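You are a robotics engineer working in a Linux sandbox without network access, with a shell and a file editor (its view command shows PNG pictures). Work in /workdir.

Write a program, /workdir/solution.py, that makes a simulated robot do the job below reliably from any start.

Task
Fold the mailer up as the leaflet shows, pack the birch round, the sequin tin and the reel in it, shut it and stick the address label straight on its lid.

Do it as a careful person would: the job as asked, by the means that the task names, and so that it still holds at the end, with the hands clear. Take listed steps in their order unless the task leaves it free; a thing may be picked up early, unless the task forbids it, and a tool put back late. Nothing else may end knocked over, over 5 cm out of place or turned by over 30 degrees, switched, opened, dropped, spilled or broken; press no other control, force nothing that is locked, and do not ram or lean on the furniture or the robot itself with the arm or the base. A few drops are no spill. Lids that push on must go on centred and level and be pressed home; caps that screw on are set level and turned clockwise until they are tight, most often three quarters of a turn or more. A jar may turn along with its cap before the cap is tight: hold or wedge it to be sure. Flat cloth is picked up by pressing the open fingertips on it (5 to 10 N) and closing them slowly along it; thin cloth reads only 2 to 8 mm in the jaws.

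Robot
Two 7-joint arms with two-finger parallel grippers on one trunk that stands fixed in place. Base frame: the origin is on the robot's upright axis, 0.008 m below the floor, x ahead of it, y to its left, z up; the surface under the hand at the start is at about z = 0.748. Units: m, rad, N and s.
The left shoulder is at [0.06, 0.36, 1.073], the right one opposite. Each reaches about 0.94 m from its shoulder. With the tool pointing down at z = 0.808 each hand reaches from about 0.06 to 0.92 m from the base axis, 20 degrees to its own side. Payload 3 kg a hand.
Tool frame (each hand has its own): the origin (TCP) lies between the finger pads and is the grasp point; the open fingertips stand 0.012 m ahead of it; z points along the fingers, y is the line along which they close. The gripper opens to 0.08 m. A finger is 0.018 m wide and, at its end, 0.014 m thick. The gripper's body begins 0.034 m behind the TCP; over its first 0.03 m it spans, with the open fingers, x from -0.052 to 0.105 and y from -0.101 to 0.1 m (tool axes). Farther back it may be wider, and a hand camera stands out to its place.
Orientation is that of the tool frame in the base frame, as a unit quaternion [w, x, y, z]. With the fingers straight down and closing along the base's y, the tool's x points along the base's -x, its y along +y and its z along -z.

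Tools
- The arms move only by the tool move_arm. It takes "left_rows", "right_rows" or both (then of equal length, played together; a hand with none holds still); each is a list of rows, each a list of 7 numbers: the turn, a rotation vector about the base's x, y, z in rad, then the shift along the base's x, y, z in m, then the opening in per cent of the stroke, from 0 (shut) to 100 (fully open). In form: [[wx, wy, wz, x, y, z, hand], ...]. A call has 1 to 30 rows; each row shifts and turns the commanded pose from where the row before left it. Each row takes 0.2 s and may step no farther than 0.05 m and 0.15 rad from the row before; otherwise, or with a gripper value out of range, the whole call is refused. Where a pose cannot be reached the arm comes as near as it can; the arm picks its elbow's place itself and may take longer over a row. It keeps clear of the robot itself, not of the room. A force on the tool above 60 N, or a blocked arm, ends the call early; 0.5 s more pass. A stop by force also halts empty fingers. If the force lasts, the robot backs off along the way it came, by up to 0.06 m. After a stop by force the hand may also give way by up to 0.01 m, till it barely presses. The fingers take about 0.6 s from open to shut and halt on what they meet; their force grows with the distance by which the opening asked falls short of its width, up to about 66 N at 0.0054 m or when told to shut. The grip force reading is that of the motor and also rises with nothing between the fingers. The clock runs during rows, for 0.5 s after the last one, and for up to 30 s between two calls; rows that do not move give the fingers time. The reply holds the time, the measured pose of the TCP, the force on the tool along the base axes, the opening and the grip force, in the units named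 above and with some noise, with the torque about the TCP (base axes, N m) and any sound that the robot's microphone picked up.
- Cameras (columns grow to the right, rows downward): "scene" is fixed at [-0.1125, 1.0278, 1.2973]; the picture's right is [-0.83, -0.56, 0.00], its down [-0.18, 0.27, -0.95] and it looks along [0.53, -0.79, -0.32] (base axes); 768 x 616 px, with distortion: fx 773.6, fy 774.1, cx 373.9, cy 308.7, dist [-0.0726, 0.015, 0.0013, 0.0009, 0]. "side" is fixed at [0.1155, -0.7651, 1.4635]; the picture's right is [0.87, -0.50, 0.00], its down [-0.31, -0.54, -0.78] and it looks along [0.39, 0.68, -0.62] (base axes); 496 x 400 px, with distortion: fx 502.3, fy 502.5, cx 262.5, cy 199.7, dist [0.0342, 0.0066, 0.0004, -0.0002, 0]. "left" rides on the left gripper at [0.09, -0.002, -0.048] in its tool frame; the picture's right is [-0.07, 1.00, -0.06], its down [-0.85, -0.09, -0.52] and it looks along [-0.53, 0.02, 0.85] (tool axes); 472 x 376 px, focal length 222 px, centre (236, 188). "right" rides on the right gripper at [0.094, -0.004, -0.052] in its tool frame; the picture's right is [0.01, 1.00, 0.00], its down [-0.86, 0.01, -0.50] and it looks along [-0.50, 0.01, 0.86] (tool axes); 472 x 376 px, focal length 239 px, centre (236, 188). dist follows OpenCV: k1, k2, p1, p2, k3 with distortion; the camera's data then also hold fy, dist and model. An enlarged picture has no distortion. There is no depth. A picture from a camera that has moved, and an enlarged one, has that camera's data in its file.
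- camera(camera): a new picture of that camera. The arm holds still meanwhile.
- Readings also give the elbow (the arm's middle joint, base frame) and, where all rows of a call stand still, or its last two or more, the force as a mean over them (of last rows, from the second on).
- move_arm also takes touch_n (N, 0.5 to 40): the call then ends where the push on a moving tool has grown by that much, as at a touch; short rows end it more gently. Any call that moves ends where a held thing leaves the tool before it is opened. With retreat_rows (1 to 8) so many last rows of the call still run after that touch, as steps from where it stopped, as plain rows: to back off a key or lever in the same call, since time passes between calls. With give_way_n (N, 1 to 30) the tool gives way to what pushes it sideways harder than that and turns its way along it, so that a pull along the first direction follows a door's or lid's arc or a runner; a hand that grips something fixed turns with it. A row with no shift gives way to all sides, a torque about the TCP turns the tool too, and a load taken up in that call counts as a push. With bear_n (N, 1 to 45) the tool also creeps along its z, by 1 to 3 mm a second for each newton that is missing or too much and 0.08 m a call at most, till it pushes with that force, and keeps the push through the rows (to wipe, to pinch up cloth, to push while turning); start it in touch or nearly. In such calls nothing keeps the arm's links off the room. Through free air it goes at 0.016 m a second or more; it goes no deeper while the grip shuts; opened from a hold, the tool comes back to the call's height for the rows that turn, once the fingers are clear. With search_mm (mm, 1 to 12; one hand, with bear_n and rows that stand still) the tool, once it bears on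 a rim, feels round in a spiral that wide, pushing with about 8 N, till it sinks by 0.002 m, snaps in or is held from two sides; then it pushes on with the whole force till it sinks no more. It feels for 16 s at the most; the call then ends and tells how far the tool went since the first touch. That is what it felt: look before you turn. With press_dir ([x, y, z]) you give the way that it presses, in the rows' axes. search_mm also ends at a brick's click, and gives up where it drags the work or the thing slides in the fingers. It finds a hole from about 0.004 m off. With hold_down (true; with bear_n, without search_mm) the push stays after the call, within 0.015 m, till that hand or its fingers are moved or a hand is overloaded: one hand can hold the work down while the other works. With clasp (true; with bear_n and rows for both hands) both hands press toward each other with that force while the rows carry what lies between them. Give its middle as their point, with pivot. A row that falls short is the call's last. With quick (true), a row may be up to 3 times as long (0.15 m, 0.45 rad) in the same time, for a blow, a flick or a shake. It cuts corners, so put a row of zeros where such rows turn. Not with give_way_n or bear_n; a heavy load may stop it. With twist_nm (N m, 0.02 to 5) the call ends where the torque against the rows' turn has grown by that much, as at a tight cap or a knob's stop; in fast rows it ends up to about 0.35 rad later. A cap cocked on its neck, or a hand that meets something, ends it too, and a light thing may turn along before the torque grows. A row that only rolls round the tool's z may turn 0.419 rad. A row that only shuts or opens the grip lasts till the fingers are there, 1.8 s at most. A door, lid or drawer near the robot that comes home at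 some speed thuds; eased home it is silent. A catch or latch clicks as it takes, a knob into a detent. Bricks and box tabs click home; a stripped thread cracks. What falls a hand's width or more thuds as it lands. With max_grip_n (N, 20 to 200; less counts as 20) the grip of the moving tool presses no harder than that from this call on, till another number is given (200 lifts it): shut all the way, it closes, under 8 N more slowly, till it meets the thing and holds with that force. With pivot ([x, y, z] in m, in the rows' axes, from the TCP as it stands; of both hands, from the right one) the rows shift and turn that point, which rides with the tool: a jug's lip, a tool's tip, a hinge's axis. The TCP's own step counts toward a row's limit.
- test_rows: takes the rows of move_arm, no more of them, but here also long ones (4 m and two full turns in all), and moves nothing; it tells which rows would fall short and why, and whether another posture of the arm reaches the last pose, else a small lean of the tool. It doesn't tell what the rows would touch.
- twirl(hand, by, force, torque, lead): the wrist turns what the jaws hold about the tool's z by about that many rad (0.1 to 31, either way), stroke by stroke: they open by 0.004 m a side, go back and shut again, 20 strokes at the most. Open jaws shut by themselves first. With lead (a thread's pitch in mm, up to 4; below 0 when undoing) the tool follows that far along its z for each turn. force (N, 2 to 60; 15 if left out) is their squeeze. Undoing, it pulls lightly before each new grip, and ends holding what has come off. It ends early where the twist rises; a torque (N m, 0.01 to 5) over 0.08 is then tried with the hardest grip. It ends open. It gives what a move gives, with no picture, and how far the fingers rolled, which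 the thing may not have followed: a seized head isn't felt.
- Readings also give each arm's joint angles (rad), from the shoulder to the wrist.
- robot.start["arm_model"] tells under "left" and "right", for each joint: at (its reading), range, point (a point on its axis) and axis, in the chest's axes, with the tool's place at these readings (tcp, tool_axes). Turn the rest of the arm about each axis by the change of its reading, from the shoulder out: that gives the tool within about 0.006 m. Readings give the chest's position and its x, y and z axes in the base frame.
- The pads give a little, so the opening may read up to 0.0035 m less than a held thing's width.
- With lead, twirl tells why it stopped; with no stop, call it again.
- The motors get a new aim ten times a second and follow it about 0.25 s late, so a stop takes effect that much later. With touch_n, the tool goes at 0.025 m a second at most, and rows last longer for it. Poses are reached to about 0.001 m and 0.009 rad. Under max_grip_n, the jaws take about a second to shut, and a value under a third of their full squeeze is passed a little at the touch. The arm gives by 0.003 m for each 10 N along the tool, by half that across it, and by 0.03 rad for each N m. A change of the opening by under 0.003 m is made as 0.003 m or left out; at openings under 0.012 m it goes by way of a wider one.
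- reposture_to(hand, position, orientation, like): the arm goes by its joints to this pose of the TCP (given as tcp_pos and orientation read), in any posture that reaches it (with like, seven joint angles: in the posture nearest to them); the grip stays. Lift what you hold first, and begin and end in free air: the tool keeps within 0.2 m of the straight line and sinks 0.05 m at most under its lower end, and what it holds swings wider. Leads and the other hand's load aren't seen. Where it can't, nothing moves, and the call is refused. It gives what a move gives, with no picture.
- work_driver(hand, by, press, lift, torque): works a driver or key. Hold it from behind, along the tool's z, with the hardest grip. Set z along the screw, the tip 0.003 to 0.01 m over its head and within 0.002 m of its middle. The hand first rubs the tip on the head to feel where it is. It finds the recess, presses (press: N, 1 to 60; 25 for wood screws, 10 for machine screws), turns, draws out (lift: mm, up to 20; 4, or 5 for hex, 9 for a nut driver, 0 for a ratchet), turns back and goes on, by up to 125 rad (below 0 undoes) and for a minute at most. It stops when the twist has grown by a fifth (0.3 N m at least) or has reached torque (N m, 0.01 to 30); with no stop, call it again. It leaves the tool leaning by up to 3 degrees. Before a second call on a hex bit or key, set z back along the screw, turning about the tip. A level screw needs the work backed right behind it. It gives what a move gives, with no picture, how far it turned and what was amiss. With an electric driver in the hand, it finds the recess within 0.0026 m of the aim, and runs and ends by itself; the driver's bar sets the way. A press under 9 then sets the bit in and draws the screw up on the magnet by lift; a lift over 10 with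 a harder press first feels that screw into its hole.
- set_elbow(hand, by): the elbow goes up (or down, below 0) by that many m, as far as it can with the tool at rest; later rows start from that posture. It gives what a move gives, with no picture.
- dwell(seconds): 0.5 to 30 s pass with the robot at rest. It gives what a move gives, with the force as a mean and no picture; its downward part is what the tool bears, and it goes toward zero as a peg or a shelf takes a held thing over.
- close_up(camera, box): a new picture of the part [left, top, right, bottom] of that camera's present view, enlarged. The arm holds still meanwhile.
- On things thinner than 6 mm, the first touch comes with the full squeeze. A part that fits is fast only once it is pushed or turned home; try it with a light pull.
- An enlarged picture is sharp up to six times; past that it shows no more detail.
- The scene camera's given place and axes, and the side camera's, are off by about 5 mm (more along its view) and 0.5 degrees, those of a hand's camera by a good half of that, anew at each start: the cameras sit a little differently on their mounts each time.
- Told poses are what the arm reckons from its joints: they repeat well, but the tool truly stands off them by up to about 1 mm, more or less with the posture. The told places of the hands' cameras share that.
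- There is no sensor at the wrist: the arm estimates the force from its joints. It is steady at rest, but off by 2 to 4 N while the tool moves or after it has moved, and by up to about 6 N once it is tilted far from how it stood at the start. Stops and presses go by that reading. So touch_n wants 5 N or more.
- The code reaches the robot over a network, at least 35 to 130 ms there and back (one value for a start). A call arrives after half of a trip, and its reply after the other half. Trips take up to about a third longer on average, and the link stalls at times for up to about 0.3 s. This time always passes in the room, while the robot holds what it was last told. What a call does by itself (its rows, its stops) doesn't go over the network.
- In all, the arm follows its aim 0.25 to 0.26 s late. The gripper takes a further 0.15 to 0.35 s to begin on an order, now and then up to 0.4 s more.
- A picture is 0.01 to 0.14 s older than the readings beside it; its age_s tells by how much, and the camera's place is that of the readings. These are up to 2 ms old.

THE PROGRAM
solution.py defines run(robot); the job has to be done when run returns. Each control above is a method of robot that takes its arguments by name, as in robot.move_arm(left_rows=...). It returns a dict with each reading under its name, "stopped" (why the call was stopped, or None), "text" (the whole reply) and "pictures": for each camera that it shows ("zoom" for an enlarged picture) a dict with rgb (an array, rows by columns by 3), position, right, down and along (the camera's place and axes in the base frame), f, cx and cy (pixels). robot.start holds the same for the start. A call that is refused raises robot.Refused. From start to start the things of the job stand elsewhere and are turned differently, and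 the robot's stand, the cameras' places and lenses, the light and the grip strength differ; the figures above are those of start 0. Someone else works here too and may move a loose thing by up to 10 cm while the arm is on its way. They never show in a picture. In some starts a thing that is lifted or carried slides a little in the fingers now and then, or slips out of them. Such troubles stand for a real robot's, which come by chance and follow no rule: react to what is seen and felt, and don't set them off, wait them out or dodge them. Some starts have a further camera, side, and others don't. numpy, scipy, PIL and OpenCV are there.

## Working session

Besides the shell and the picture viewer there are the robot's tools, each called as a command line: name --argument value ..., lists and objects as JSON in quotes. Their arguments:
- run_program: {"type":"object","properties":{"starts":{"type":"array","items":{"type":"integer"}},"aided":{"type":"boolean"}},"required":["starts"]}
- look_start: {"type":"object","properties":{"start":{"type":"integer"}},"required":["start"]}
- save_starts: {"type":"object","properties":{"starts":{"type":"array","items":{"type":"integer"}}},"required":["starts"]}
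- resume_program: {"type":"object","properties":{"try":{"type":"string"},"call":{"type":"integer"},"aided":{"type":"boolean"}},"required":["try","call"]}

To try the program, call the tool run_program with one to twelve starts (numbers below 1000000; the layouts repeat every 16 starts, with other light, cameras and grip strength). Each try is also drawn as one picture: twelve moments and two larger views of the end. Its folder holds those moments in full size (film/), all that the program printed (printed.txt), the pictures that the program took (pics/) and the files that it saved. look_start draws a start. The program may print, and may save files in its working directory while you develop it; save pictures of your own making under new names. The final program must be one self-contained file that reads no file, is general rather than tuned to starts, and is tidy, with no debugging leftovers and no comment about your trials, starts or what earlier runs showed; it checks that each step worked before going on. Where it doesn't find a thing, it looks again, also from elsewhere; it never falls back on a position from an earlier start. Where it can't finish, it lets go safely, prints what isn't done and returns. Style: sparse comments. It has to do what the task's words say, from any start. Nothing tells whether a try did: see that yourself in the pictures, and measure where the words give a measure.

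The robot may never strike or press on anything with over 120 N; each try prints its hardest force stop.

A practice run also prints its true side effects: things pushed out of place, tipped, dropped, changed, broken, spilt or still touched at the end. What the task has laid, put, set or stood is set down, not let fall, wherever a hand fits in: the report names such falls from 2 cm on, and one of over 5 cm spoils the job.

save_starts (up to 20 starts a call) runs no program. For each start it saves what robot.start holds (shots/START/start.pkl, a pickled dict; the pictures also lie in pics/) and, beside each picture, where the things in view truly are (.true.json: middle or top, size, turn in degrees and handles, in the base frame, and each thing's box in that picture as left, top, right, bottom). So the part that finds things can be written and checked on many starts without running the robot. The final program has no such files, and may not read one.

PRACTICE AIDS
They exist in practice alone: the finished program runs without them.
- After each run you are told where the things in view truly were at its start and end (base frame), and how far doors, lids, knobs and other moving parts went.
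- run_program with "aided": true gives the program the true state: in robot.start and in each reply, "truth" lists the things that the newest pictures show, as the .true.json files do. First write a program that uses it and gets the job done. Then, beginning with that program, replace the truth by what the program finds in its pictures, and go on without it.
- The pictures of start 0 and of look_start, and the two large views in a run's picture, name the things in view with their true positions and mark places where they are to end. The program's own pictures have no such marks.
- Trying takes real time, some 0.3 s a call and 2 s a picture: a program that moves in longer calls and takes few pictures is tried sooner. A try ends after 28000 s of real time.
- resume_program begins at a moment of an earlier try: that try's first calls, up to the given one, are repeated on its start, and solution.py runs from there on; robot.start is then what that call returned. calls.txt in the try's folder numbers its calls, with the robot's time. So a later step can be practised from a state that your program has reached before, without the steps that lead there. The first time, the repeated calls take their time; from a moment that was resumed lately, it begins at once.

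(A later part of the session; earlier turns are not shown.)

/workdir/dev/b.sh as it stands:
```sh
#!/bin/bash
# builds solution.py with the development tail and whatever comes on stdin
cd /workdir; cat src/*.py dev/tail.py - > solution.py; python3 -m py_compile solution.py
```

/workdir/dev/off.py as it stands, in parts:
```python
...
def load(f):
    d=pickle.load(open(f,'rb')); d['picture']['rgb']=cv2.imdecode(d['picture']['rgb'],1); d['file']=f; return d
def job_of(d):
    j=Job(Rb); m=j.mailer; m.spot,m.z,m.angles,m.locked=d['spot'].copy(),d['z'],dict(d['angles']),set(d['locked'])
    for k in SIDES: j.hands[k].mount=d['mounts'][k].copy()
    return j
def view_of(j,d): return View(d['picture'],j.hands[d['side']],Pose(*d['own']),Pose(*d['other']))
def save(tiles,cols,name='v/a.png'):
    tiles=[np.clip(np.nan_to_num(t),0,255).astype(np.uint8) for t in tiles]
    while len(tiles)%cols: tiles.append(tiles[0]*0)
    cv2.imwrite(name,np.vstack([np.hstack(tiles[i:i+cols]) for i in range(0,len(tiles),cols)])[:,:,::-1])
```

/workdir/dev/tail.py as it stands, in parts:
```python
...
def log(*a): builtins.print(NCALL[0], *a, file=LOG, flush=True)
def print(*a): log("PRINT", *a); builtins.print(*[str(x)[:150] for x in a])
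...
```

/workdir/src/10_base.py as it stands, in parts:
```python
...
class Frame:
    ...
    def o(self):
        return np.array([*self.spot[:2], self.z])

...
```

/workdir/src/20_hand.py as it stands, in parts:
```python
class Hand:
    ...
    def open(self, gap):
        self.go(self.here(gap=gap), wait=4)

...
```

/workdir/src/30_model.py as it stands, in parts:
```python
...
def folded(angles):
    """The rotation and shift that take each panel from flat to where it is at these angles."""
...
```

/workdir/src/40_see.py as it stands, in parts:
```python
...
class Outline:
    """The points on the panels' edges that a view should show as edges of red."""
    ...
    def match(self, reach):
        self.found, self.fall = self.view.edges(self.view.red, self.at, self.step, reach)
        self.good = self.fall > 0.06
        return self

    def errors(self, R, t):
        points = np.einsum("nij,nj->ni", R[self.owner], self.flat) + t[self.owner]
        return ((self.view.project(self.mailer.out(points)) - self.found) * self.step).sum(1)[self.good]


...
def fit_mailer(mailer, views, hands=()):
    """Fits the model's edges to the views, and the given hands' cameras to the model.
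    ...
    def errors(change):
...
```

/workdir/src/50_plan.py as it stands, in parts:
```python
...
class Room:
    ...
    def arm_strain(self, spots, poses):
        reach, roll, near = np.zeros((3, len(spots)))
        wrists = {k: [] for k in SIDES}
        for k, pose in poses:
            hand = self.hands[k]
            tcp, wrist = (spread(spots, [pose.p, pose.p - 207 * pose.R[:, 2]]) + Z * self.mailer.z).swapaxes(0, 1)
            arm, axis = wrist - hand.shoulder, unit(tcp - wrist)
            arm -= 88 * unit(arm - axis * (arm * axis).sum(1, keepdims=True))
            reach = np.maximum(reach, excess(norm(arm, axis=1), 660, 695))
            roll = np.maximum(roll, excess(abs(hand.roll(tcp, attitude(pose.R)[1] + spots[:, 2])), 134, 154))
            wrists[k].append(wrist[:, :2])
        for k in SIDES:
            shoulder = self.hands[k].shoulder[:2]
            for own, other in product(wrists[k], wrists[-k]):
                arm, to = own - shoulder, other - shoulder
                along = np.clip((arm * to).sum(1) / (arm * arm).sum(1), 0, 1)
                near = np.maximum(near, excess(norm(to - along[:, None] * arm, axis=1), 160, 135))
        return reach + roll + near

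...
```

```bash
cd /workdir && cat src/40_see.py src/45_things.py
```

```text
def hand_spheres(pose, with_camera):
    spheres = [(0, k * (pose.gap / 2 + y), z, r) for k in SIDES
               for y, z, r in ((6, 6, 16), (8, -5, 16), (12, -17, 17), (16, -29, 20))]
    spheres += [(0, y, -66, 42) for y in range(-75, 76, 30)]
    if with_camera:
        spheres += [(60, 0, -80, 30), (102, 0, -62, 38)] + [(0, 0, z, 62) for z in (-120, -180, -240)]
    return [(pose.p + pose.R @ sphere[:3], sphere[3]) for sphere in spheres]


class View:
    """A picture from a hand's camera; what the hands hide reads as NaN."""

    def __init__(self, picture, hand, own, other):
        self.hand, self.tool = hand, own.R
        self.told = 1000 * np.array(picture["position"])
        self.axes = np.array([picture[name] for name in ("right", "down", "along")])
        self.f, self.centre = picture["f"], np.array([picture["cx"], picture["cy"]]) - 0.5
        self.rgb = cv2.GaussianBlur(np.asarray(picture["rgb"], np.float32), (0, 0), 0.7)
        rays = self.rays(np.indices(self.rgb.shape[1::-1]).T)
        for centre, radius in hand_spheres(own, False) + hand_spheres(other, True):
            to = centre - self.told
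            self.rgb[rays @ to > np.sqrt(max(to @ to - radius ** 2, 0))] = np.nan
        self.tone = np.log(self.rgb + 10)
        r, g, b = self.tone.transpose(2, 0, 1)
        self.red = np.tanh((r - g) / 2)
        self.white = self.tone.min(2)
        self.wood = 2.5 * np.minimum(r, g) - 1.5 * b

    @property
    def eye(self):
        return self.told + self.tool @ self.hand.mount[:3]

    @property
    def basis(self):
        return turn(self.tool @ self.hand.mount[3:]) @ self.axes.T

    def rays(self, pixels):
        flat = (pixels - self.centre) / self.f
        return unit(np.concatenate([flat, np.ones_like(flat[..., :1])], -1) @ self.basis.T)

    def project(self, points):
        d = (points - self.eye) @ self.basis
        return self.centre + self.f * d[..., :2] / np.maximum(d[..., 2:], 1)

    @staticmethod
    def sample(field, pixels):
        if field.ndim == 3:
            return np.stack([View.sample(field[..., i], pixels) for i in range(field.shape[2])], -1)
        return ndimage.map_coordinates(field, np.moveaxis(pixels, -1, 0)[::-1], order=1, cval=np.nan)

    def across(self, points, tangents, outward):
        """Pixels of edge points, and the unit steps in the picture that cross the edges outward."""
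        at = self.project(points)
        step = unit(self.project(points + tangents) - at)[..., ::-1] * [1, -1]
        return at, step * np.sign(((self.project(points + outward) - at) * step).sum(-1, keepdims=True))

    def edges(self, field, at, step, reach):
        """Where a field falls most steeply near each pixel, and by how much."""
        s = np.arange(-reach - 2, reach + 2.1, 0.5)
        profile = self.sample(field, at[:, None] + s[:, None] * step[:, None])
        fall, s = profile[:, :-6] - profile[:, 6:], s[3:-3]
        fall = norm(fall, axis=2) if fall.ndim == 3 else fall
        seen = ~np.isnan(fall).any(1)
        fall, rows = np.nan_to_num(fall), np.arange(len(at))
        i = (fall * (1 - 0.3 * (s / reach) ** 2))[:, 1:-1].argmax(1) + 1
        a, b, c = (fall[rows, i + j] for j in (-1, 0, 1))
        return self.sharpen(at + s[i, None] * step, step), np.where(seen, b * (b >= np.maximum(a, c)), np.nan)

    def sharpen(self, at, step):
        """Moves edge pixels to where the colour is half way between those on either side."""
        colours = self.sample(self.rgb, at[:, None] + np.linspace(-2.5, 2.5, 11)[:, None] * step[:, None])
        colours = colours - colours[:, -1:]
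        inside = (colours * colours[:, :1]).sum(2) / ((colours[:, :1] ** 2).sum(2) + 1)
        return at + np.nan_to_num(0.5 * (np.clip(inside, 0, 1) - 0.5).sum(1, keepdims=True)) * step


class Chart:
    """A level grid of points, for pictures as from straight above."""

    def __init__(self, middle, half, cell):
        self.cell, self.corner = cell, np.array(middle, float) - [half, half, 0]
        steps = np.arange(0, 2 * half + 1e-6, cell)
        self.points = self.corner + grid(steps, steps, [0]).reshape(len(steps), len(steps), 3).swapaxes(0, 1)

    def draw(self, view, field):
        return view.sample(field, view.project(self.points))

    def cells(self, points, eye):
        ray = points - eye
        level = eye + ray * (self.corner[2] - eye[2]) / np.minimum(ray[:, 2:], -20)
        return (level - self.corner)[:, :2] / self.cell

    def place(self, cells):
        return self.corner[:2] + self.cell * np.asarray(cells)


def two_levels(values):
    values = values[~np.isnan(values)]
    low, high = np.percentile(values, [10, 99])
    for _ in range(6):
        split = values >= (low + high) / 2
        low, high = np.median(values[~split]), np.median(values[split])
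    return low, high


def search_mailer(mailer, views, reach, swing):
    """Moves the model to where its outline best covers the red in the views."""
    chart = Chart(mailer.o + CARD * Z, 340 + reach, 5)
    signs = []
    for view in views:
        low, high = two_levels(view.red)
        sign = np.clip(4 * (chart.draw(view, view.red) - low) / (high - low) - 2, -1, 1)
        signs.append(np.nan_to_num(sign).astype(np.float32))
    outlines = [PANELS[key].outline @ R.T + t for key, (R, t) in folded(mailer.angles).items()]
    found = []
    for yaw in mailer.spot[2] + np.arange(-swing, swing + 1, 2.5):
        frame, score = Frame(*mailer.spot[:2], yaw, mailer.z), 0
        for view, sign in zip(views, signs):
            shape = np.zeros((137, 137), np.float32)
            for outline in outlines:
                cells = chart.cells(frame.out(outline), view.eye) - reach / 5
                cv2.fillPoly(shape, [np.round(cells).astype(np.int32)], 1.0)
            score = score + cv2.matchTemplate(sign, shape, cv2.TM_CCORR)
        _, best, _, cell = cv2.minMaxLoc(score)
        found.append((best, *(mailer.spot[:2] + 5 * np.array(cell) - reach), wrap(yaw + 90) - 90))
    mailer.spot = np.array(max(found)[1:])


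class Outline:
    """The points on the panels' edges that a view should show as edges of red."""

    rims = {key: rim(panel.outline, 6, 4) for key, panel in PANELS.items()}
    owner = np.concatenate([[i] * len(points) for i, (points, _) in enumerate(rims.values())])
    flat, outward = map(np.vstack, zip(*rims.values()))

    def __init__(self, mailer, view):
        self.mailer, self.view = mailer, view
        eye = mailer.into(view.eye)
        R, t = (np.array(part)[self.owner] for part in zip(*folded(mailer.angles).values()))
        points, outward = np.einsum("nij,nj->ni", R, self.flat) + t, np.einsum("nij,nj->ni", R, self.outward)
        face = R[:, :, 2]
        slant = (unit(eye - points) * face).sum(1)
        lift = np.sign(slant)[:, None] * CARD / 2
        points = points + lift * face
        cut = ~self.covered(self.flat + 0.7 * self.outward)
        cut_shows = cut & (CARD * view.f * (unit(eye - points) * outward).sum(1) > 1.8 * norm(eye - points, axis=1))
        alone = np.isinf(self.depth(eye, points + 2 * outward)) & np.isinf(self.depth(eye, points + 7 * outward))
        keep = (alone | cut_shows) & (self.depth(eye, points + outward) > 0.99) & (abs(slant) > 0.15)
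        self.owner, self.flat = self.owner[keep], (self.flat + lift * Z)[keep]
        self.at, self.step = view.across(mailer.out(points[keep]), np.cross(face, outward)[keep] @ mailer.R.T,
                                         outward[keep] @ mailer.R.T)

    @staticmethod
    def within(points, outline):
        normals = np.cross(np.roll(outline, -1, 0) - outline, Z)
        return (points @ normals.T <= (outline * normals).sum(1)).all(1)

    def covered(self, points):
        return np.any([self.within(points, panel.outline) for panel in PANELS.values()], 0)

    def depth(self, eye, points):
        """At what share of the way to each point its ray first meets the card."""
        first = np.full(len(points), np.inf)
        for key, (R, t) in folded(self.mailer.angles).items():
            start, ray = (eye - t) @ R, (points - eye) @ R
            share = (CARD / 2 - start[2]) / (ray[:, 2] + 1e-9)
            hit = (share > 0) & self.within(start + share[:, None] * ray, PANELS[key].outline)
            first[hit] = np.minimum(first, share)[hit]
        return first

    def evidence(self):
        inside, outside = (self.view.sample(self.view.red, self.at + s * self.step) for s in (-2.5, 1.5))
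        return np.nansum(np.clip((inside - outside) / 0.12, 0, 1) - 0.4)

    def match(self, reach):
        self.found, self.fall = self.view.edges(self.view.red, self.at, self.step, reach)
        self.good = self.fall > 0.06
        return self

    def errors(self, R, t):
        points = np.einsum("nij,nj->ni", R[self.owner], self.flat) + t[self.owner]
        return ((self.view.project(self.mailer.out(points)) - self.found) * self.step).sum(1)[self.good]


def scan_angle(mailer, views, key):
    """Sets a panel to the angle at which the model's edges show best."""
    def score(angle):
        mailer.angles[key] = angle
        return sum(Outline(mailer, view).evidence() for view in views)

    mailer.angles[key] = max(np.arange(-70 if key[0] in ("lid", "front ear") else 0, 121, 2.0), key=score)


def fit_mailer(mailer, views, hands=()):
    """Fits the model's edges to the views, and the given hands' cameras to the model.

    Returns the share of the edges that were found where the model has them.
    """
    give = [3.0 if abs(a) > 8 and key not in mailer.locked else 0.4 for key, a in mailer.angles.items()]
    scale = np.r_[8, 8, 3, 10 if hands else 0, give, np.tile([3, 3, 3, 0.4, 0.4, 0.4], len(hands))]
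    start = np.concatenate([mailer.spot, [mailer.z], list(mailer.angles.values())] + [hand.mount for hand in hands])

    def errors(change):
        spot, z, angles, *mounts = np.split(start + change * scale, np.cumsum([3, 1, len(PANELS), 6]))
        mailer.spot, mailer.z = spot, z[0]
        mailer.angles.update(zip(PANELS, angles))
        for hand, mount in zip(hands, mounts):
            hand.mount = mount
        R, t = map(np.array, zip(*folded(mailer.angles).values()))
        return np.concatenate([outline.errors(R, t) for outline in outlines])

    def cost(change):
        e = errors(change)
        return np.r_[0.6 * np.sign(e) * np.sqrt(np.log1p((e / soft) ** 2)) * soft, change]

    change = np.zeros(len(start))
    for reach, soft in ((10, 4), (6, 2), (3, 0.8), (3, 0.6)):
        outlines = [Outline(mailer, view).match(reach) for view in views]
        change = least_squares(cost, change, method="lm", xtol=1e-3, ftol=1e-3).x
        near = abs(errors(change)) < 1.5
    mailer.angles.update({key: 0 for key, a in mailer.angles.items() if abs(a) < 4})
    mailer.angles.update(dict.fromkeys(mailer.locked, 90))
    return near.sum() / max(40, sum(np.isfinite(outline.fall).sum() for outline in outlines))


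class Block(Frame):
    """Something that stands on the table, as an upright box."""

    def __init__(self, spot, size):
        super().__init__(*spot)
        self.size = np.array(size, float)

    def corners(self):
        return self.out(np.array([(-1, -1, 0), (1, -1, 0), (1, 1, 0), (-1, 1, 0)]) * self.size / 2)

    def distance(self, points):
        local = self.into(points)
        d = np.abs(local[..., :2]) - self.size[:2] / 2
        beside = np.hypot(*np.maximum(d, 0).T).T + np.minimum(d.max(-1), 0)
        return np.maximum(beside, 2 * (local[..., 2] - self.size[2]))


Plate = namedtuple("Plate", "field size slack sides")
BOARD = Plate("wood", (110, 252, 9), (12, 26, 0.5), (X, -X, Y, -Y))
LABEL = Plate("white", (76, 114, 75), (4, 4, 4), (X, -X, Y, -Y))
LEAFLET_FOOT = Plate("white", (420, 50, 5), (30, 6, 1), (X, -X, -Y))


def fit_shape(views, field, shape, start, give, reach):
    """Fits a level outline to the views; returns its parameters and the share of it that was found."""
    def errors(change):
        points = shape(start + change * give)[0]
        return np.concatenate([((view.project(points) - found) * step).sum(1)[fall > 0.08]
                               for view, step, found, fall in matches])

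    def cost(change):
        e = errors(change)
        return np.r_[0.6 * np.sign(e) * np.sqrt(np.log1p((e / soft) ** 2)) * soft, change]

    change = np.zeros(len(start))
    for reach, soft in ((reach, reach / 3), (4, 1.2), (3, 0.6)):
        points, outward = shape(start + change * give)
        matches = []
        for view in views:
            at, step = view.across(points, np.cross(Z, outward), outward)
            matches.append((view, step, *view.edges(getattr(view, field), at, step, reach)))
        change = least_squares(cost, change, method="lm").x
    seen = sum(np.isfinite(match[3]).sum() for match in matches)
    return start + change * give, (abs(errors(change)) < 1.5).sum() / max(seen, 0.8 * len(points))


def find_plate(views, plate, middle, half):
    """The rectangle that stands out most on all its sides, or None. `middle` is on the table."""
    chart = Chart(middle + plate.size[2] * Z, half, 4)
    layers = np.ma.masked_invalid([chart.draw(view, getattr(view, plate.field)) for view in views])
    picture = np.ma.median(layers, 0).filled(np.nan).astype(np.float32)
    size, slack, centre = np.array(plate.size), np.array(plate.slack), (len(picture) - 1) / 2
    found = []
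    for yaw in range(-180, 0, 3):
        warp = cv2.getRotationMatrix2D((centre, centre), yaw, 1)
        turned = cv2.warpAffine(picture, warp, picture.shape, borderValue=np.nan)
        contrasts = []
        for side in plate.sides:
            strip = tuple(np.where(side, 2, size / 5).astype(int)[:2])
            seen = cv2.blur(np.isfinite(turned).astype(np.float32), strip)
            mean = cv2.blur(np.nan_to_num(turned), strip) / np.where(seen > 0.6, seen, np.nan)
            inner, outer = (np.roll(mean, np.round(-side * (size + k * (slack + 10)) / 8).astype(int)[:2], (1, 0))
                            for k in SIDES)
            contrasts.append(np.nan_to_num(inner - outer))
        _, best, _, cell = cv2.minMaxLoc(np.min(contrasts, 0) + 0.3 * np.mean(contrasts, 0))
        found.append((best, *chart.place(cv2.invertAffineTransform(warp) @ [*cell, 1]), yaw))

    def shape(v):
        frame, along = Frame(*v[:3], middle[2] + v[5]), np.linspace(-0.85, 0.85, 16)[:, None]
        points = np.vstack([(side + along * np.cross(Z, side)) * v[3:] / 2 for side in plate.sides])
        return frame.out(points), np.repeat(plate.sides, len(along), 0) @ frame.R.T

    contrast, *spot = max(found)
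    fitted, share = fit_shape(views, plate.field, shape, np.r_[spot, size], np.r_[10, 10, 5, slack], 8)
    return Block(fitted[:3], fitted[3:]) if contrast > 0.15 and share > 0.4 else None


Disc = namedtuple("Disc", "top radius tone score")


def find_discs(views, middle, half):
    """Round tops at about the height of `middle`, the clearest first."""
    chart, radii, angles = Chart(middle, half, 1.5), np.arange(19.5, 31, 1.5), np.arange(0, 360, 10)
    ring = np.c_[cos(angles), sin(angles), 0 * angles]
    votes, voters = np.zeros((2, len(radii), *chart.points.shape[:2]))
    for view in views:
        gy, gx = np.gradient(cv2.GaussianBlur(chart.draw(view, view.tone), (0, 0), 0.7), axis=(0, 1))
        for c, s, _ in ring:
            edge = np.clip((norm(c * gx + s * gy, axis=2) - 1.5 * norm(c * gy - s * gx, axis=2)) / 0.08, -0.5, 1)
            for i, radius in enumerate(radii):
                moved = np.roll(edge, (-round(radius * s / 1.5), -round(radius * c / 1.5)), (0, 1))
                votes[i] += np.nan_to_num(moved)
                voters[i] += np.isfinite(moved)
    votes /= np.maximum(voters, len(ring))
    score, discs = votes.max(0), []
    while score.max() > 0.4 and len(discs) < 6:
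        cell = np.unravel_index(score.argmax(), score.shape)
        start = np.r_[chart.points[cell], radii[votes[:, cell[0], cell[1]].argmax()]]
        fitted, _ = fit_shape(views, "tone", lambda v: (v[:3] + v[3] * ring, ring), start, np.array([5, 5, 5, 2]), 4)
        face = np.vstack([fitted[:3] + share * fitted[3] * ring for share in (0.2, 0.4, 0.55)])
        tones = np.ma.masked_invalid(np.vstack([view.sample(view.tone, view.project(face)) for view in views]))
        discs.append(Disc(fitted[:3], fitted[3], np.ma.median(tones, 0).filled(0), score[cell]))
        score[norm(chart.points - start[:3], axis=2) < 36] = 0
    return discs
```

```bash
cd /workdir && cat dev/off.py dev/t2.py; grep -n "def pack" -A45 dev/lib0.py; ls runs | tail -12
```

```text
# offline access to the program's parts and to saved views
import sys,glob,pickle,time,json,os
exec("".join(open(f).read() for f in sorted(glob.glob('/workdir/src/*.py'))))
np.set_printoptions(precision=1, suppress=True, linewidth=220)
class Rb: start=pickle.load(open('/workdir/shots/0/start.pkl','rb'))
def load(f):
    d=pickle.load(open(f,'rb')); d['picture']['rgb']=cv2.imdecode(d['picture']['rgb'],1); d['file']=f; return d
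def job_of(d):
    j=Job(Rb); m=j.mailer; m.spot,m.z,m.angles,m.locked=d['spot'].copy(),d['z'],dict(d['angles']),set(d['locked'])
    for k in SIDES: j.hands[k].mount=d['mounts'][k].copy()
    return j
def view_of(j,d): return View(d['picture'],j.hands[d['side']],Pose(*d['own']),Pose(*d['other']))
def save(tiles,cols,name='v/a.png'):
    tiles=[np.clip(np.nan_to_num(t),0,255).astype(np.uint8) for t in tiles]
    while len(tiles)%cols: tiles.append(tiles[0]*0)
    cv2.imwrite(name,np.vstack([np.hstack(tiles[i:i+cols]) for i in range(0,len(tiles),cols)])[:,:,::-1])
# dry run of the planner on saved surveys
exec(open('dev/off.py').read())
def world(r):
    D=[load(f) for f in sorted(glob.glob(r+'/v*.pkl'))[:8]]; j=job_of(D[3]); m=j.mailer
    V=[view_of(j,d) for d in D]; fit_mailer(m,V,list(j.hands.values()))
    board,label,foot=(find_plate(V,pl,np.array([600,m.spot[1],m.z]),700) for pl in (BOARD,LABEL,LEAFLET_FOOT))
    j.room=Room(m,j.hands,{"board": Block(board.spot, (*board.size[:2], 26)),"feeder": Block((*label.out([0, 15, 0])[:2], label.spot[2]), (120, 144, 77)),"leaflet": Block((*foot.out([0, 75, 0])[:2], foot.spot[2]), (425, 200, 265))})
    return j
for r in sorted(glob.glob(sys.argv[1])):
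    j=world(r); m=j.mailer; R=j.room; t=time.time()
    f=min(front_creases(),key=lambda s:R.strain(m.spot,s.needs)[0]); o=f"{r} front {f.hinge[0]} holder {f.hold.side} {R.strain(m.spot,f.needs)[0]:.1f}"; m.angles['front',0]=90
    def go(name,needs,fol=()):
        global o
        g,st=R.best_spot(needs,fol); o+=f" | {name} {st:.1f}"
        if norm(g-m.spot)>1:
            o+=f" {g.astype(int)} w"+"/".join(f"{R.way(g,needs_of(pinch(k),[]))[1]:.1f}" for k in SIDES); m.spot=g
    steps=min(map(other_creases,SIDES),key=lambda s:R.best_spot(s[0].needs)[1])
    for i,s in enumerate(steps): go(s.key[0][:2]+str(s.key[1]),s.needs,[x.needs for x in steps[i+1:i+4]]); m.angles[s.key]=s.rest
    w=min(map(SideWall,SIDES),key=lambda w:R.best_spot(j.first_side_needs(w))[1]); go(f'side{w.k}',j.first_side_needs(w))
    m.angles.update({(n,w.k):90 for n in('outer','strip','inner')}); m.angles['back',0]=90; m.angles['lid',0]=-47
    w=SideWall(-w.k); go('side2',needs_of(pinch(-w.k,12),w.poses,w.rests)); m.angles.update({(n,w.k):90 for n in('outer','strip','inner')})
    l=min(map(Lid,SIDES),key=lambda l:R.best_spot(l.needs)[1]); go(f'lid{l.k}',l.needs)
    print(o,round(time.time()-t),flush=True)
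169:def pack(x,name,u,v,roll,h='left'):
170-    t=x.T[name]; c=x.F.T@(np.array(t['centre'])-x.o)*1e3; D=t['size'][0]*1e3; top=c[2]+t['size'][2]*500
171-    x.go(**{h:[x.P(-230,-30,140,0,g=D+20),x.P(c[0],c[1],130,-20,g=D+20),x.P(c[0],c[1],top+15,-20,g=D+20)]},step=30); x.go(**{h:x.P(c[0],c[1],top-9,-20,g=D+20)},step=8)
172-    x.go(**{h:x.rel(h,g=0)},wait=6,max_grip_n=20); x.show('grip',[h])
173-    x.go(**{h:[x.rel(h,z=100),x.P(-230,-30,115,0),x.P(u,-30,115,0,ry=roll),x.P(u,v,100,0,ry=roll),x.P(u,v,45,0,ry=roll)]},step=25)
174-    x.go(**{h:x.P(u,v,8,0,ry=roll)},step=3,touch_n=6); x.show('down',[h])
175-    x.go(**{h:x.rel(h,g=D+8)},wait=4); x.go(**{h:[x.P(u,v,90,0,g=D+8),x.P(u,-30,115,0,g=D+8)]},step=20); x.show('up',[h])
176-def shut(x,h='left',u=-20):
177-    H=[h]; w=-90 if h=='left' else 90; k=1 if h=='left' else -1
178-    lid=lambda L,r,n=1.5: np.array([61.5-r*S(L)+n*C(L),70.5+r*C(L)+n*S(L)])
179-    W=lambda p,g,l: x.P(u,*p,w,rx=l,g=g,off=(0,k*g/2,12))
180-    flap=lambda L,f,d: lid(L,120,0)+d*np.array([-S(L+f),C(L+f)])+1.5*np.array([C(L+f),S(L+f)])
181-    def claw(L,f,r=78,d=36):
182-        a,b=lid(L,r),flap(L,f,d); return W(a,np.linalg.norm(a-b),np.degrees(np.arctan2(*(a-b)[::-1])))
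183-    x.go(**{h:[W((60,250),80,0),W((195,225),80,-20),W((172,135),80,-20)]},step=25); x.show('behind',H)
184-    x.go(**{h:[W(lid(L,120)+[-5,-15],80,-20) for L in (-45,-35,-25)]+[W(lid(L,r),80,l) for L,r,l in ((-10,100,-20),(5,95,-15),(20,88,-10),(35,80,-4))]},step=10); x.zoom('scene',0,20,110,350); x.show('35',H); assert np.linalg.norm(x.r[h+'_wrist_force'])<15
185-    x.go(**{h:[claw(*a) for a in ((42,80),(45,90),(47,100),(49,108),(51,113))]},step=5,wait=3); x.zoom('scene',0,20,110,350); x.show('51',H)
186-    x.go(**{h:[claw(*a) for a in ((55,113),(59,112),(63,110),(66,108))]},step=4,wait=1); x.zoom('scene',0,20,110,350); x.show('66',H)
187-    x.go(**{h:[W(lid(68,78),g,l) for g,l in ((60,20),(70,12),(80,5))]+[W(lid(L,78),80,0) for L in (72,78,84)]},step=4,wait=1); x.show('84',H)
188-    x.go(**{h:W((-16.5,60),80,0)},step=2,touch_n=15); x.show('90',H)
189-    x.free(h,120)
047_start10
048_start10
049_start10
050_start10
051_start10
054_start7
055_start0
055_start12
055_start15
055_start2
055_start5
055_start6
```

```bash
cd /workdir && sed -i 's/axis=1), 160, 135))/axis=1), 135, 115))/' src/50_plan.py && dev/b.sh </dev/null && echo ok
```

```text
ok
```

run_program --starts '[10]' --aided true

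```text
start 10: the program ran to its end; ended at 266 s after 105 calls; force stops 0; side effects: none; picture: runs/056_start10/film.png
truly, at the start (base frame, m): mailer middle [0.479, -0.068, 0.743], turned -87.0 degrees; birch round middle [0.449, 0.339, 0.758], turned 166.0 degrees; mailer inside top [0.483, -0.068, 0.745], turned -87.0 degrees; sequin tin middle [0.525, 0.308, 0.758], turned 34.0 degrees; reel middle [0.572, 0.235, 0.759], turned 80.0 degrees; address label middle [0.481, -0.391, 0.817], turned -106.0 degrees; mailer right outer wall middle [0.486, -0.201, 0.743], turned to 0.0 degrees (shut 90.0, open 0.0); mailer right wall top middle [0.489, -0.238, 0.743], turned to 0.0 degrees (shut 90.0, open 0.0); mailer right inner wall middle [0.491, -0.276, 0.743], turned to 0.0 degrees (shut 90.0, open 0.0); mailer right back ear middle [0.58, -0.185, 0.743], turned to 0.0 degrees (shut 90.0, open 0.0); label feeder middle [0.506, -0.399, 0.779], turned -106.0 degrees; mailer right front ear middle [0.391, -0.196, 0.743], turned to -0.0 degrees (shut 90.0, open 0.0); mailer back wall middle [0.575, -0.062, 0.743], turned to -0.0 degrees (shut 90.0, open 0.0); mailer right lid wing middle [0.676, -0.169, 0.743], turned to 0.0 degrees (shut 90.0, open 0.0); goods board middle [0.512, 0.303, 0.746], turned -132.0 degrees; mailer front wall middle [0.383, -0.073, 0.743], turned to 0.0 degrees (shut 90.0, open 0.0)
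truly, at the end (base frame, m): mailer middle [0.482, -0.067, 0.743], turned -87.0 degrees; birch round middle [0.449, 0.339, 0.758], turned 166.0 degrees; mailer inside top [0.486, -0.067, 0.745], turned -87.0 degrees; sequin tin middle [0.525, 0.308, 0.758], turned 34.0 degrees; reel middle [0.572, 0.235, 0.759], turned 80.0 degrees; address label middle [0.481, -0.391, 0.817], turned -106.0 degrees; label feeder middle [0.506, -0.399, 0.779], turned -106.0 degrees; goods board middle [0.512, 0.303, 0.746], turned -132.0 degrees; mailer left inner wall middle [0.473, 0.141, 0.743], turned to -0.0 degrees (shut 90.0, open 0.0); mailer right inner wall middle [0.491, -0.275, 0.743], turned to -0.0 degrees (shut 90.0, open 0.0); mailer right front ear middle [0.411, -0.187, 0.778], turned to -37.4 degrees (shut 90.0, open 0.0); mailer left wall top middle [0.474, 0.104, 0.743], turned to 0.0 degrees (shut 90.0, open 0.0); mailer left front ear middle [0.401, 0.046, 0.778], turned to -37.4 degrees (shut 90.0, open 0.0); mailer right wall top middle [0.489, -0.238, 0.743], turned to 0.1 degrees (shut 90.0, open 0.0); mailer left outer wall middle [0.476, 0.066, 0.743], turned to 0.0 degrees (shut 90.0, open 0.0); mailer right outer wall middle [0.488, -0.2, 0.743], turned to -0.0 degrees (shut 90.0, open 0.0)
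truly, parts that move: mailer right outer wall turns from 90 (shut) to 0 (open) degrees: 0 at the start, 0 to 0 on the way, -0 at the end; mailer right wall top turns from 90 (shut) to 0 (open) degrees: 0 at the start, 0 to 0.1 on the way, 0.1 at the end; mailer right inner wall turns from 90 (shut) to 0 (open) degrees: 0 at the start, 0 to 0 on the way, -0 at the end; mailer right back ear turns from 90 (shut) to 0 (open) degrees: 0 at the start, 0 to 0 on the way, 0 at the end; mailer right front ear turns from 90 (shut) to 0 (open) degrees: -0 at the start, -66.3 to -0 on the way, -37.4 at the end; mailer back wall turns from 90 (shut) to 0 (open) degrees: -0 at the start, -0 to -0 on the way, 0 at the end; mailer right lid wing turns from 90 (shut) to 0 (open) degrees: 0 at the start, 0 to 0 on the way, 0 at the end; mailer front wall turns from 90 (shut) to 0 (open) degrees: 0 at the start, 0 to 157.4 on the way, 94.2 at the end
folding the front wall: the mailer does not look as expected
folding the front wall: the mailer does not look as expected
folding the front wall: the mailer does not look as expected
Gave up at folding the front wall. Not done: fold the mailer, pack the goods, shut the lid, stick the label on.
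```

```bash
cd /workdir && cut -c1-170 runs/056_start10/log.txt | sed 's/ q \[.*//' | sed -n '18,70p'
```

```text
23 . travel r[ 399.8 -408.1  239.9] F[ 0  0 -1] w80.0 M[479 -68 -87]t0 
24 . travel l[508.  308.5 220. ] F[-1  0  2] w80.0 M[479 -68 -87]t0 
26 . travel l[517.2 300.9 179.7] F[-1  0  1] w80.0 M[479 -68 -87]t0 
27 == folding the front wall cpu 4
28 . travel l[399.9 272.  240.4] F[ 0 -1  0] w80.0 M[479 -68 -87]t0 
29 . travel r[ 84.4  33.1 125.4] F[0 0 0] w80.0 M[479 -68 -87]t0 
30   fit 0.72 err [ 0.5 -0.1  0.3] 
31 . approach r[ 85.1  33.9 125.6] F[0 0 0] w80.0 M[479 -68 -87]t0 
32 . take r[84.9 33.3  9. ] F[ 0  0 -1] w80.0 M[479 -68 -87]t0 
33 . bear r[85.2 33.3  0.8] F[ 3 -9 25] w80.0 M[479 -68 -87]t0 
34 . travel l[ -70.7 -150.2  124.7] F[ 0 -1  2] w0.0 M[479 -68 -87]t0 
35   fit 0.57 err [-0.3 -0.5  0.2] 
36 . approach l[ -70.5 -150.2  125.1] F[ 0 -1  2] w0.0 M[479 -68 -87]t0 
37 . lift l[ -70.7 -149.7    7.2] F[ 1 -1  1] w0.0 M[479 -68 -87]t0 
38 . lift l[ -70.3 -150.5    0.8] F[ 1 -2  1] w0.0 M[479 -68 -87]t0 
39 . lift l[ -69.8 -142.8    1.4] F[ -3 -17   7] w0.0 M[479 -68 -87]t0 
40 . lift l[ -71.1 -125.1   44.1] F[-4 -9  3] w0.0 M[481 -67 -87]t0 FW=38
41 . lift l[ -69.  -147.5   30.2] F[ 1 -1  1] w0.0 M[481 -67 -87]t0 FW=18
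42 . fold l[-68.6 -23.2  32.3] F[ -2 -13  22] w0.0 M[481 -67 -87]t0 FW=147 LFE=-24 RFE=-24
44 . fold l[-69.8 -96.7 110.4] F[1 0 0] w0.0 M[481 -67 -87]t0 FW=92 LFE=-33 RFE=-33
45   fit 0.32 err [ 0.6 -1.4 -0.1] LFE:0/-33 RFE:0/-33
45   fit 0.34 err [-1.8 48.5 -0.2] LFE:0/-33 RFE:0/-33
45   fit 0.30 err [-1.8 48.5 -0.2] LFE:0/-33 RFE:0/-33
45 PRINT folding the front wall: the mailer does not look as expected
47 . open l[-69.6 -97.4 110.8] F[ 1 -1  0] w15.2 M[481 -67 -87]t0 
48 . rise l[-69.1 -97.  239.8] F[ 1 -1  0] w15.2 M[481 -67 -87]t0 
50 . open r[84.7 35.8  3.3] F[ 3 -4 25] w80.0 M[481 -67 -87]t0 
51 . rise r[ 84.4  34.2 229.1] F[-1  1 -2] w80.0 M[481 -67 -87]t0 
52 . travel l[399.3 271.1 240. ] F[-1  0  1] w15.2 M[481 -67 -87]t0 
53 . travel r[ 399.7 -409.3  238.9] F[ 1  1 -2] w80.0 M[481 -67 -87]t0 
54 . travel l[459.7   7.4 259.9] F[-1 -2  2] w80.0 M[481 -67 -87]t0 
56 . travel l[400.6 271.6 240.2] F[-1 -1  1] w80.0 M[481 -67 -87]t0 
57 . travel r[ 466.5 -142.9  259.3] F[ 0  0 -1] w80.0 M[481 -67 -87]t0 
58   fit 0.81 err [ 0.6 -0.8 -0.3] LFE:0/-33 RFE:0/-33
58   fit 0.73 err [ 0.7 -1.1 -0.2] FW:121/92 LFE:-68/-33 RFE:-70/-33
59 . travel r[ 87.   33.8 125. ] F[-1  1 -1] w80.0 M[481 -67 -87]t0 
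60   fit 0.49 err [ 0.8 -0.6 -0.3] FW:120/92 LFE:-68/-33 RFE:-70/-33
61 . approach r[ 84.1  33.1 125.3] F[ 0  0 -2] w80.0 M[481 -67 -87]t0 
62 . take r[84.8 32.9  9.4] F[-1  0  1] w80.0 M[481 -67 -87]t0 
63 . bear r[84.2 32.8  3.2] F[ 5 -7 24] w80.0 M[481 -67 -87]t0 
64 . travel l[ -70.  -150.9  125.3] F[ 1 -1  2] w0.0 M[481 -67 -87]t0 
65   fit 0.41 err [ 0.4 -2.7 -0.2] FW:120/92 LFE:-68/-33 RFE:-70/-33
65   fit 0.41 err [ 0.4 -2.7 -0.2] FW:120/92 LFE:-68/-33 RFE:-70/-33
65   fit 0.43 err [ 0.4 -2.7 -0.3] FW:119/92 LFE:-68/-33 RFE:-70/-33
66 . approach l[ -70.2 -150.   124.4] F[ 1 -1  2] w0.0 M[481 -67 -87]t0 
67 . fold l[-70.2 -31.5  39.7] F[-1 -3  2] w0.0 M[481 -67 -87]t0 FW=140
68 . fold l[-70.3 -22.   25.5] F[-2 -8  9] w0.0 M[481 -67 -87]t0 FW=156 LFE=-59 RFE=-59
70 . fold l[-69.4 -97.  110.4] F[1 0 1] w0.0 M[482 -67 -87]t0 FW=94 LFE=-37 RFE=-37
71   fit 0.40 err [-0.5 -2.7 -0.3] FW:120/94 LFE:-68/-37 RFE:-70/-37
71   fit 0.26 err [-3.4 67.4 -0.3] LFE:-68/-37 RFE:-70/-37
71   fit 0.29 err [-3.4 67.4 -0.3] LFE:-68/-37 RFE:-70/-37
71 PRINT folding the front wall: the mailer does not look as expected
73 . open l[-69.6 -97.2 110. ] F[0 0 1] w15.2 M[482 -67 -87]t0 
```

View /workdir/runs/056_start10/film.png

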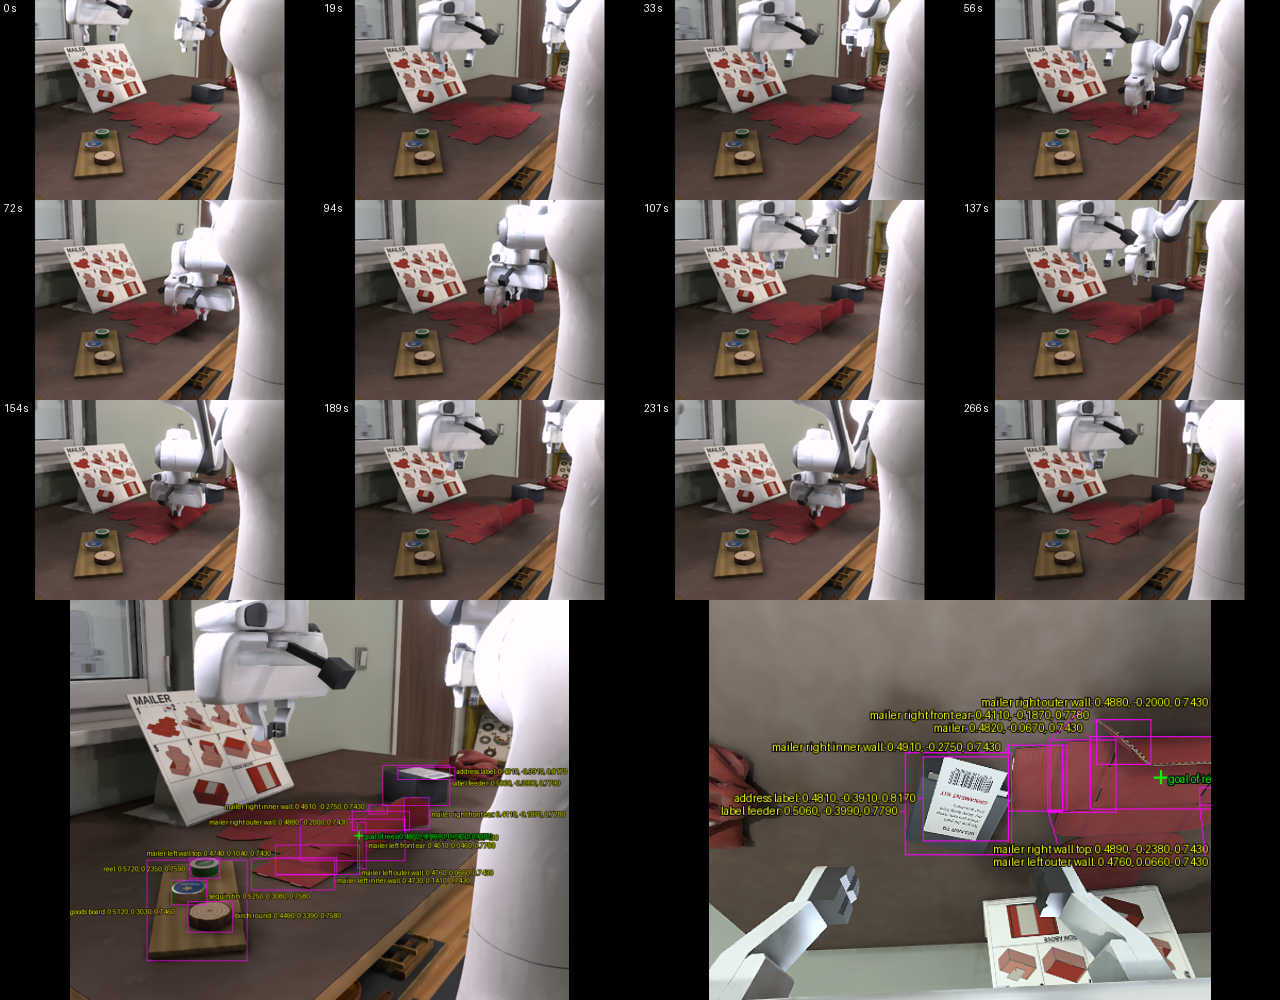

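```bash
cd /workdir && cat >> dev/off.py <<'EOF'
NAMES = {("front", 0): "front wall", ("back", 0): "back wall", ("lid", 0): "lid", ("flap", 0): "tuck flap"}
for _k, _s in ((-1, "left"), (1, "right")):
    for _a, _b in (("front ear", "front ear"), ("back ear", "back ear"), ("wing", "lid wing"), ("outer", "outer wall"), ("strip", "wall top"), ("inner", "inner wall")):
        NAMES[_a, _k] = f"{_s} {_b}"
AB = {k: "".join(w[0] for w in n.split()).upper() for k, n in NAMES.items()}
def tang(d): return {k: d['truth']["mailer " + n]["now"] for k, n in NAMES.items() if "mailer " + n in d['truth']}
def tspot(d,n='mailer'): t=d['truth'][n]; return np.array([t["centre"][0]*1e3,t["centre"][1]*1e3,t["yaw"]])
def set_true(j,d): j.mailer.angles.update(tang(d)); j.mailer.spot=tspot(d)
def overlay(j,v,d,z=1.5):
    im=cv2.resize(d['picture']['rgb'],None,fx=z,fy=z); o=Outline(j.mailer,v).match(3)
    e=np.zeros(len(o.at)); e[o.good]=abs(o.errors(*map(np.array,zip(*folded(j.mailer.angles).values()))))<1.5
    for p,ok,f in zip(o.at,e,o.fall):
        if abs(p).max()<2000: cv2.circle(im,tuple(int(x) for x in (p+.5)*z),1,(0,255,0) if ok else (255,255,0) if np.isfinite(f) else (0,120,255),-1)
    return im
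def vw(r,n): return load(glob.glob(f'/workdir/runs/{r}*/v{n:03d}.pkl')[0])
EOF
cat > dev/ov.py <<'EOF'
# overlay: run, view numbers; 't' as first argument uses the truth
exec(open('dev/off.py').read())
a=sys.argv[1:]; t=a[0]=='t'; a=a[t:]; T=[]
for n in a[1:]:
    d=vw(a[0],int(n)); j=job_of(d); v=view_of(j,d)
    if t: set_true(j,d)
    print(n,d['who'],round(fit_mailer(j.mailer,[v]),2)); T.append(overlay(j,v,d,1.5 if len(a)<6 else 1))
save(T,min(len(T),2 if len(a)<6 else 3))
EOF
python3 dev/ov.py t 056 35 45 55 58
```

```text
35 ['first_crease', 'crease', 'approach', 'sight'] 0.67
45 ['attempt', 'first_crease', 'crease', 'sight'] 0.36
55 ['attempt', 'recover', 'find_mailer', 'look_at'] 0.81
58 ['attempt', 'recover', 'find_mailer', 'look_at'] 0.85
```

View /workdir/v/a.png

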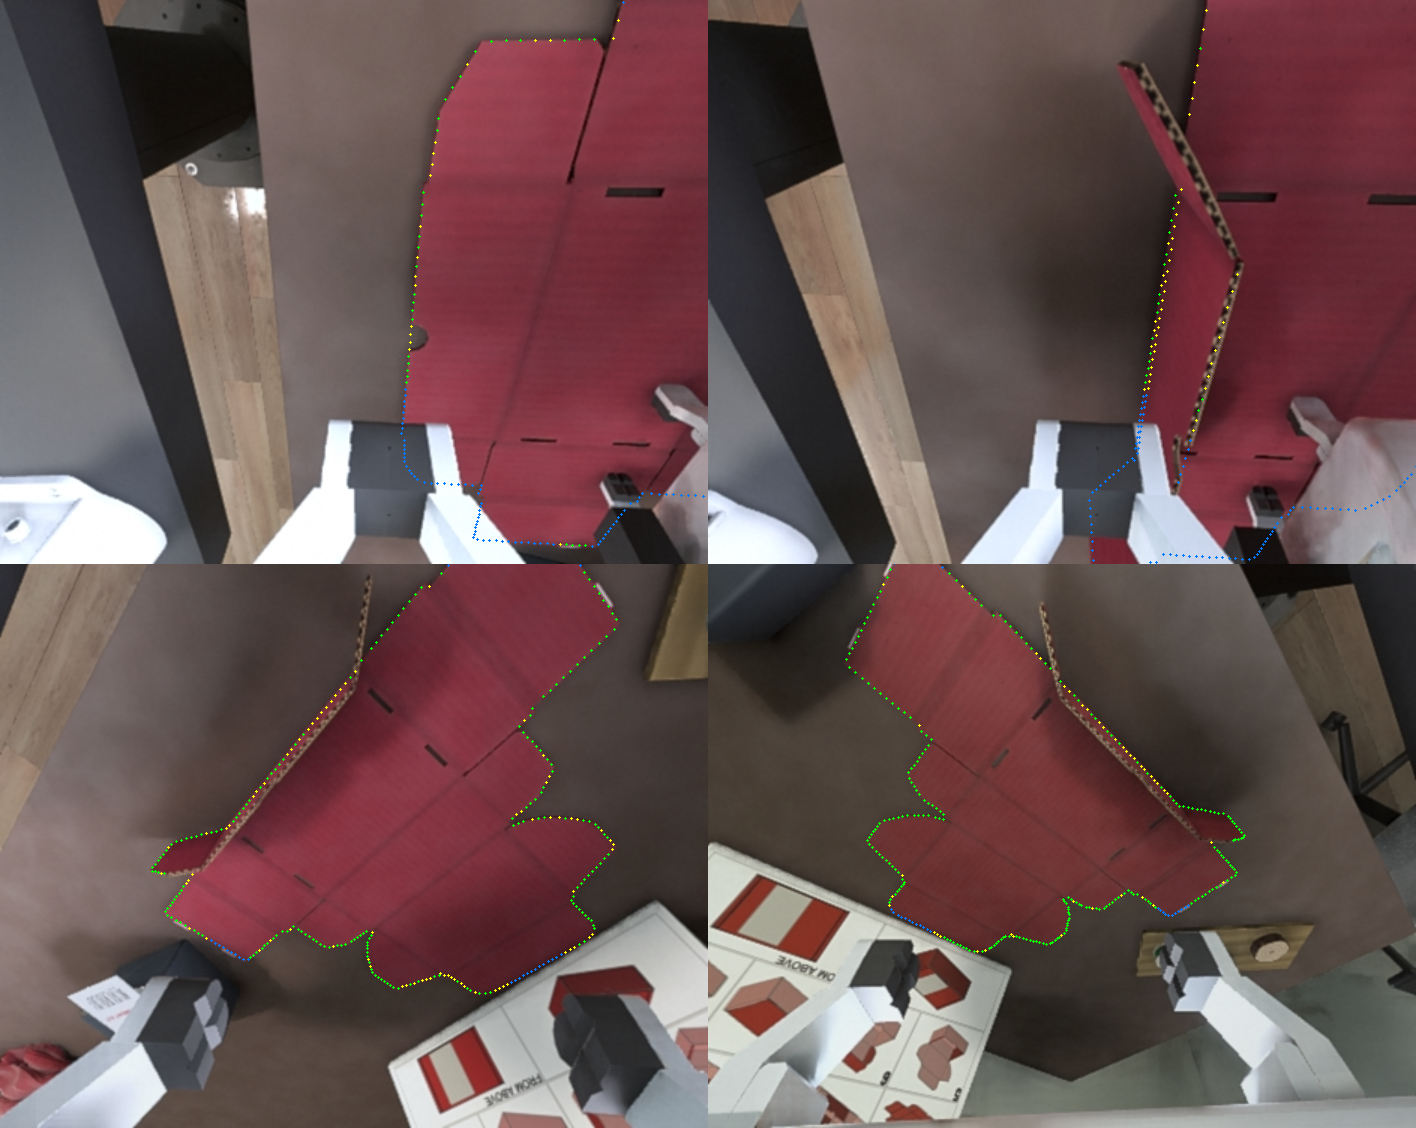

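```bash
cd /workdir && cat > /tmp/a.py <<'EOF'
exec(open('dev/off.py').read())
T=[]
for n in (45,55):
    d=vw('056',n); j=job_of(d); v=view_of(j,d); set_true(j,d)
    print(j.mailer.z, d['truth']['mailer'], j.hands[d['side']].mount)
    g=np.log(cv2.GaussianBlur(d['picture']['rgb'].astype(np.float32),(0,0),0.7)[...,1]+10)
    e=np.sqrt(np.abs(cv2.cornerMinEigenVal(g,3)))
    print(np.percentile(e,[50,90,99,99.9])*100)
    T+=[overlay(j,v,d,3)[60:812,600:1308] if n==45 else overlay(j,v,d,3)[0:752,200:908], cv2.resize(np.dstack([e*3000]*3),None,fx=3,fy=3)[(slice(60,812),slice(600,1308)) if n==45 else (slice(0,752),slice(200,908))]]
save([cv2.resize(np.clip(t,0,255).astype(np.uint8),None,fx=.8,fy=.8,interpolation=cv2.INTER_AREA) for t in T],2)
EOF
python3 /tmp/a.py
```

```text
741.4000239837629 {'name': 'mailer', 'centre': [0.481, -0.067, 0.743], 'size': [0.196, 0.123, 0.003], 'yaw': -87.0, 'tilt': 0, 'foot_top_z': [0.742, 0.745]} [-6.2 -0.   5.4 -0.2 -0.3  0.1]
[ 0.6  1.6 14.7 28.4]
741.4000239837629 {'name': 'mailer', 'centre': [0.481, -0.067, 0.743], 'size': [0.196, 0.123, 0.003], 'yaw': -87.0, 'tilt': 0, 'foot_top_z': [0.742, 0.745]} [-6.2 -0.   5.4 -0.2 -0.3  0.1]
[ 0.6  1.7 10.  21.7]
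```

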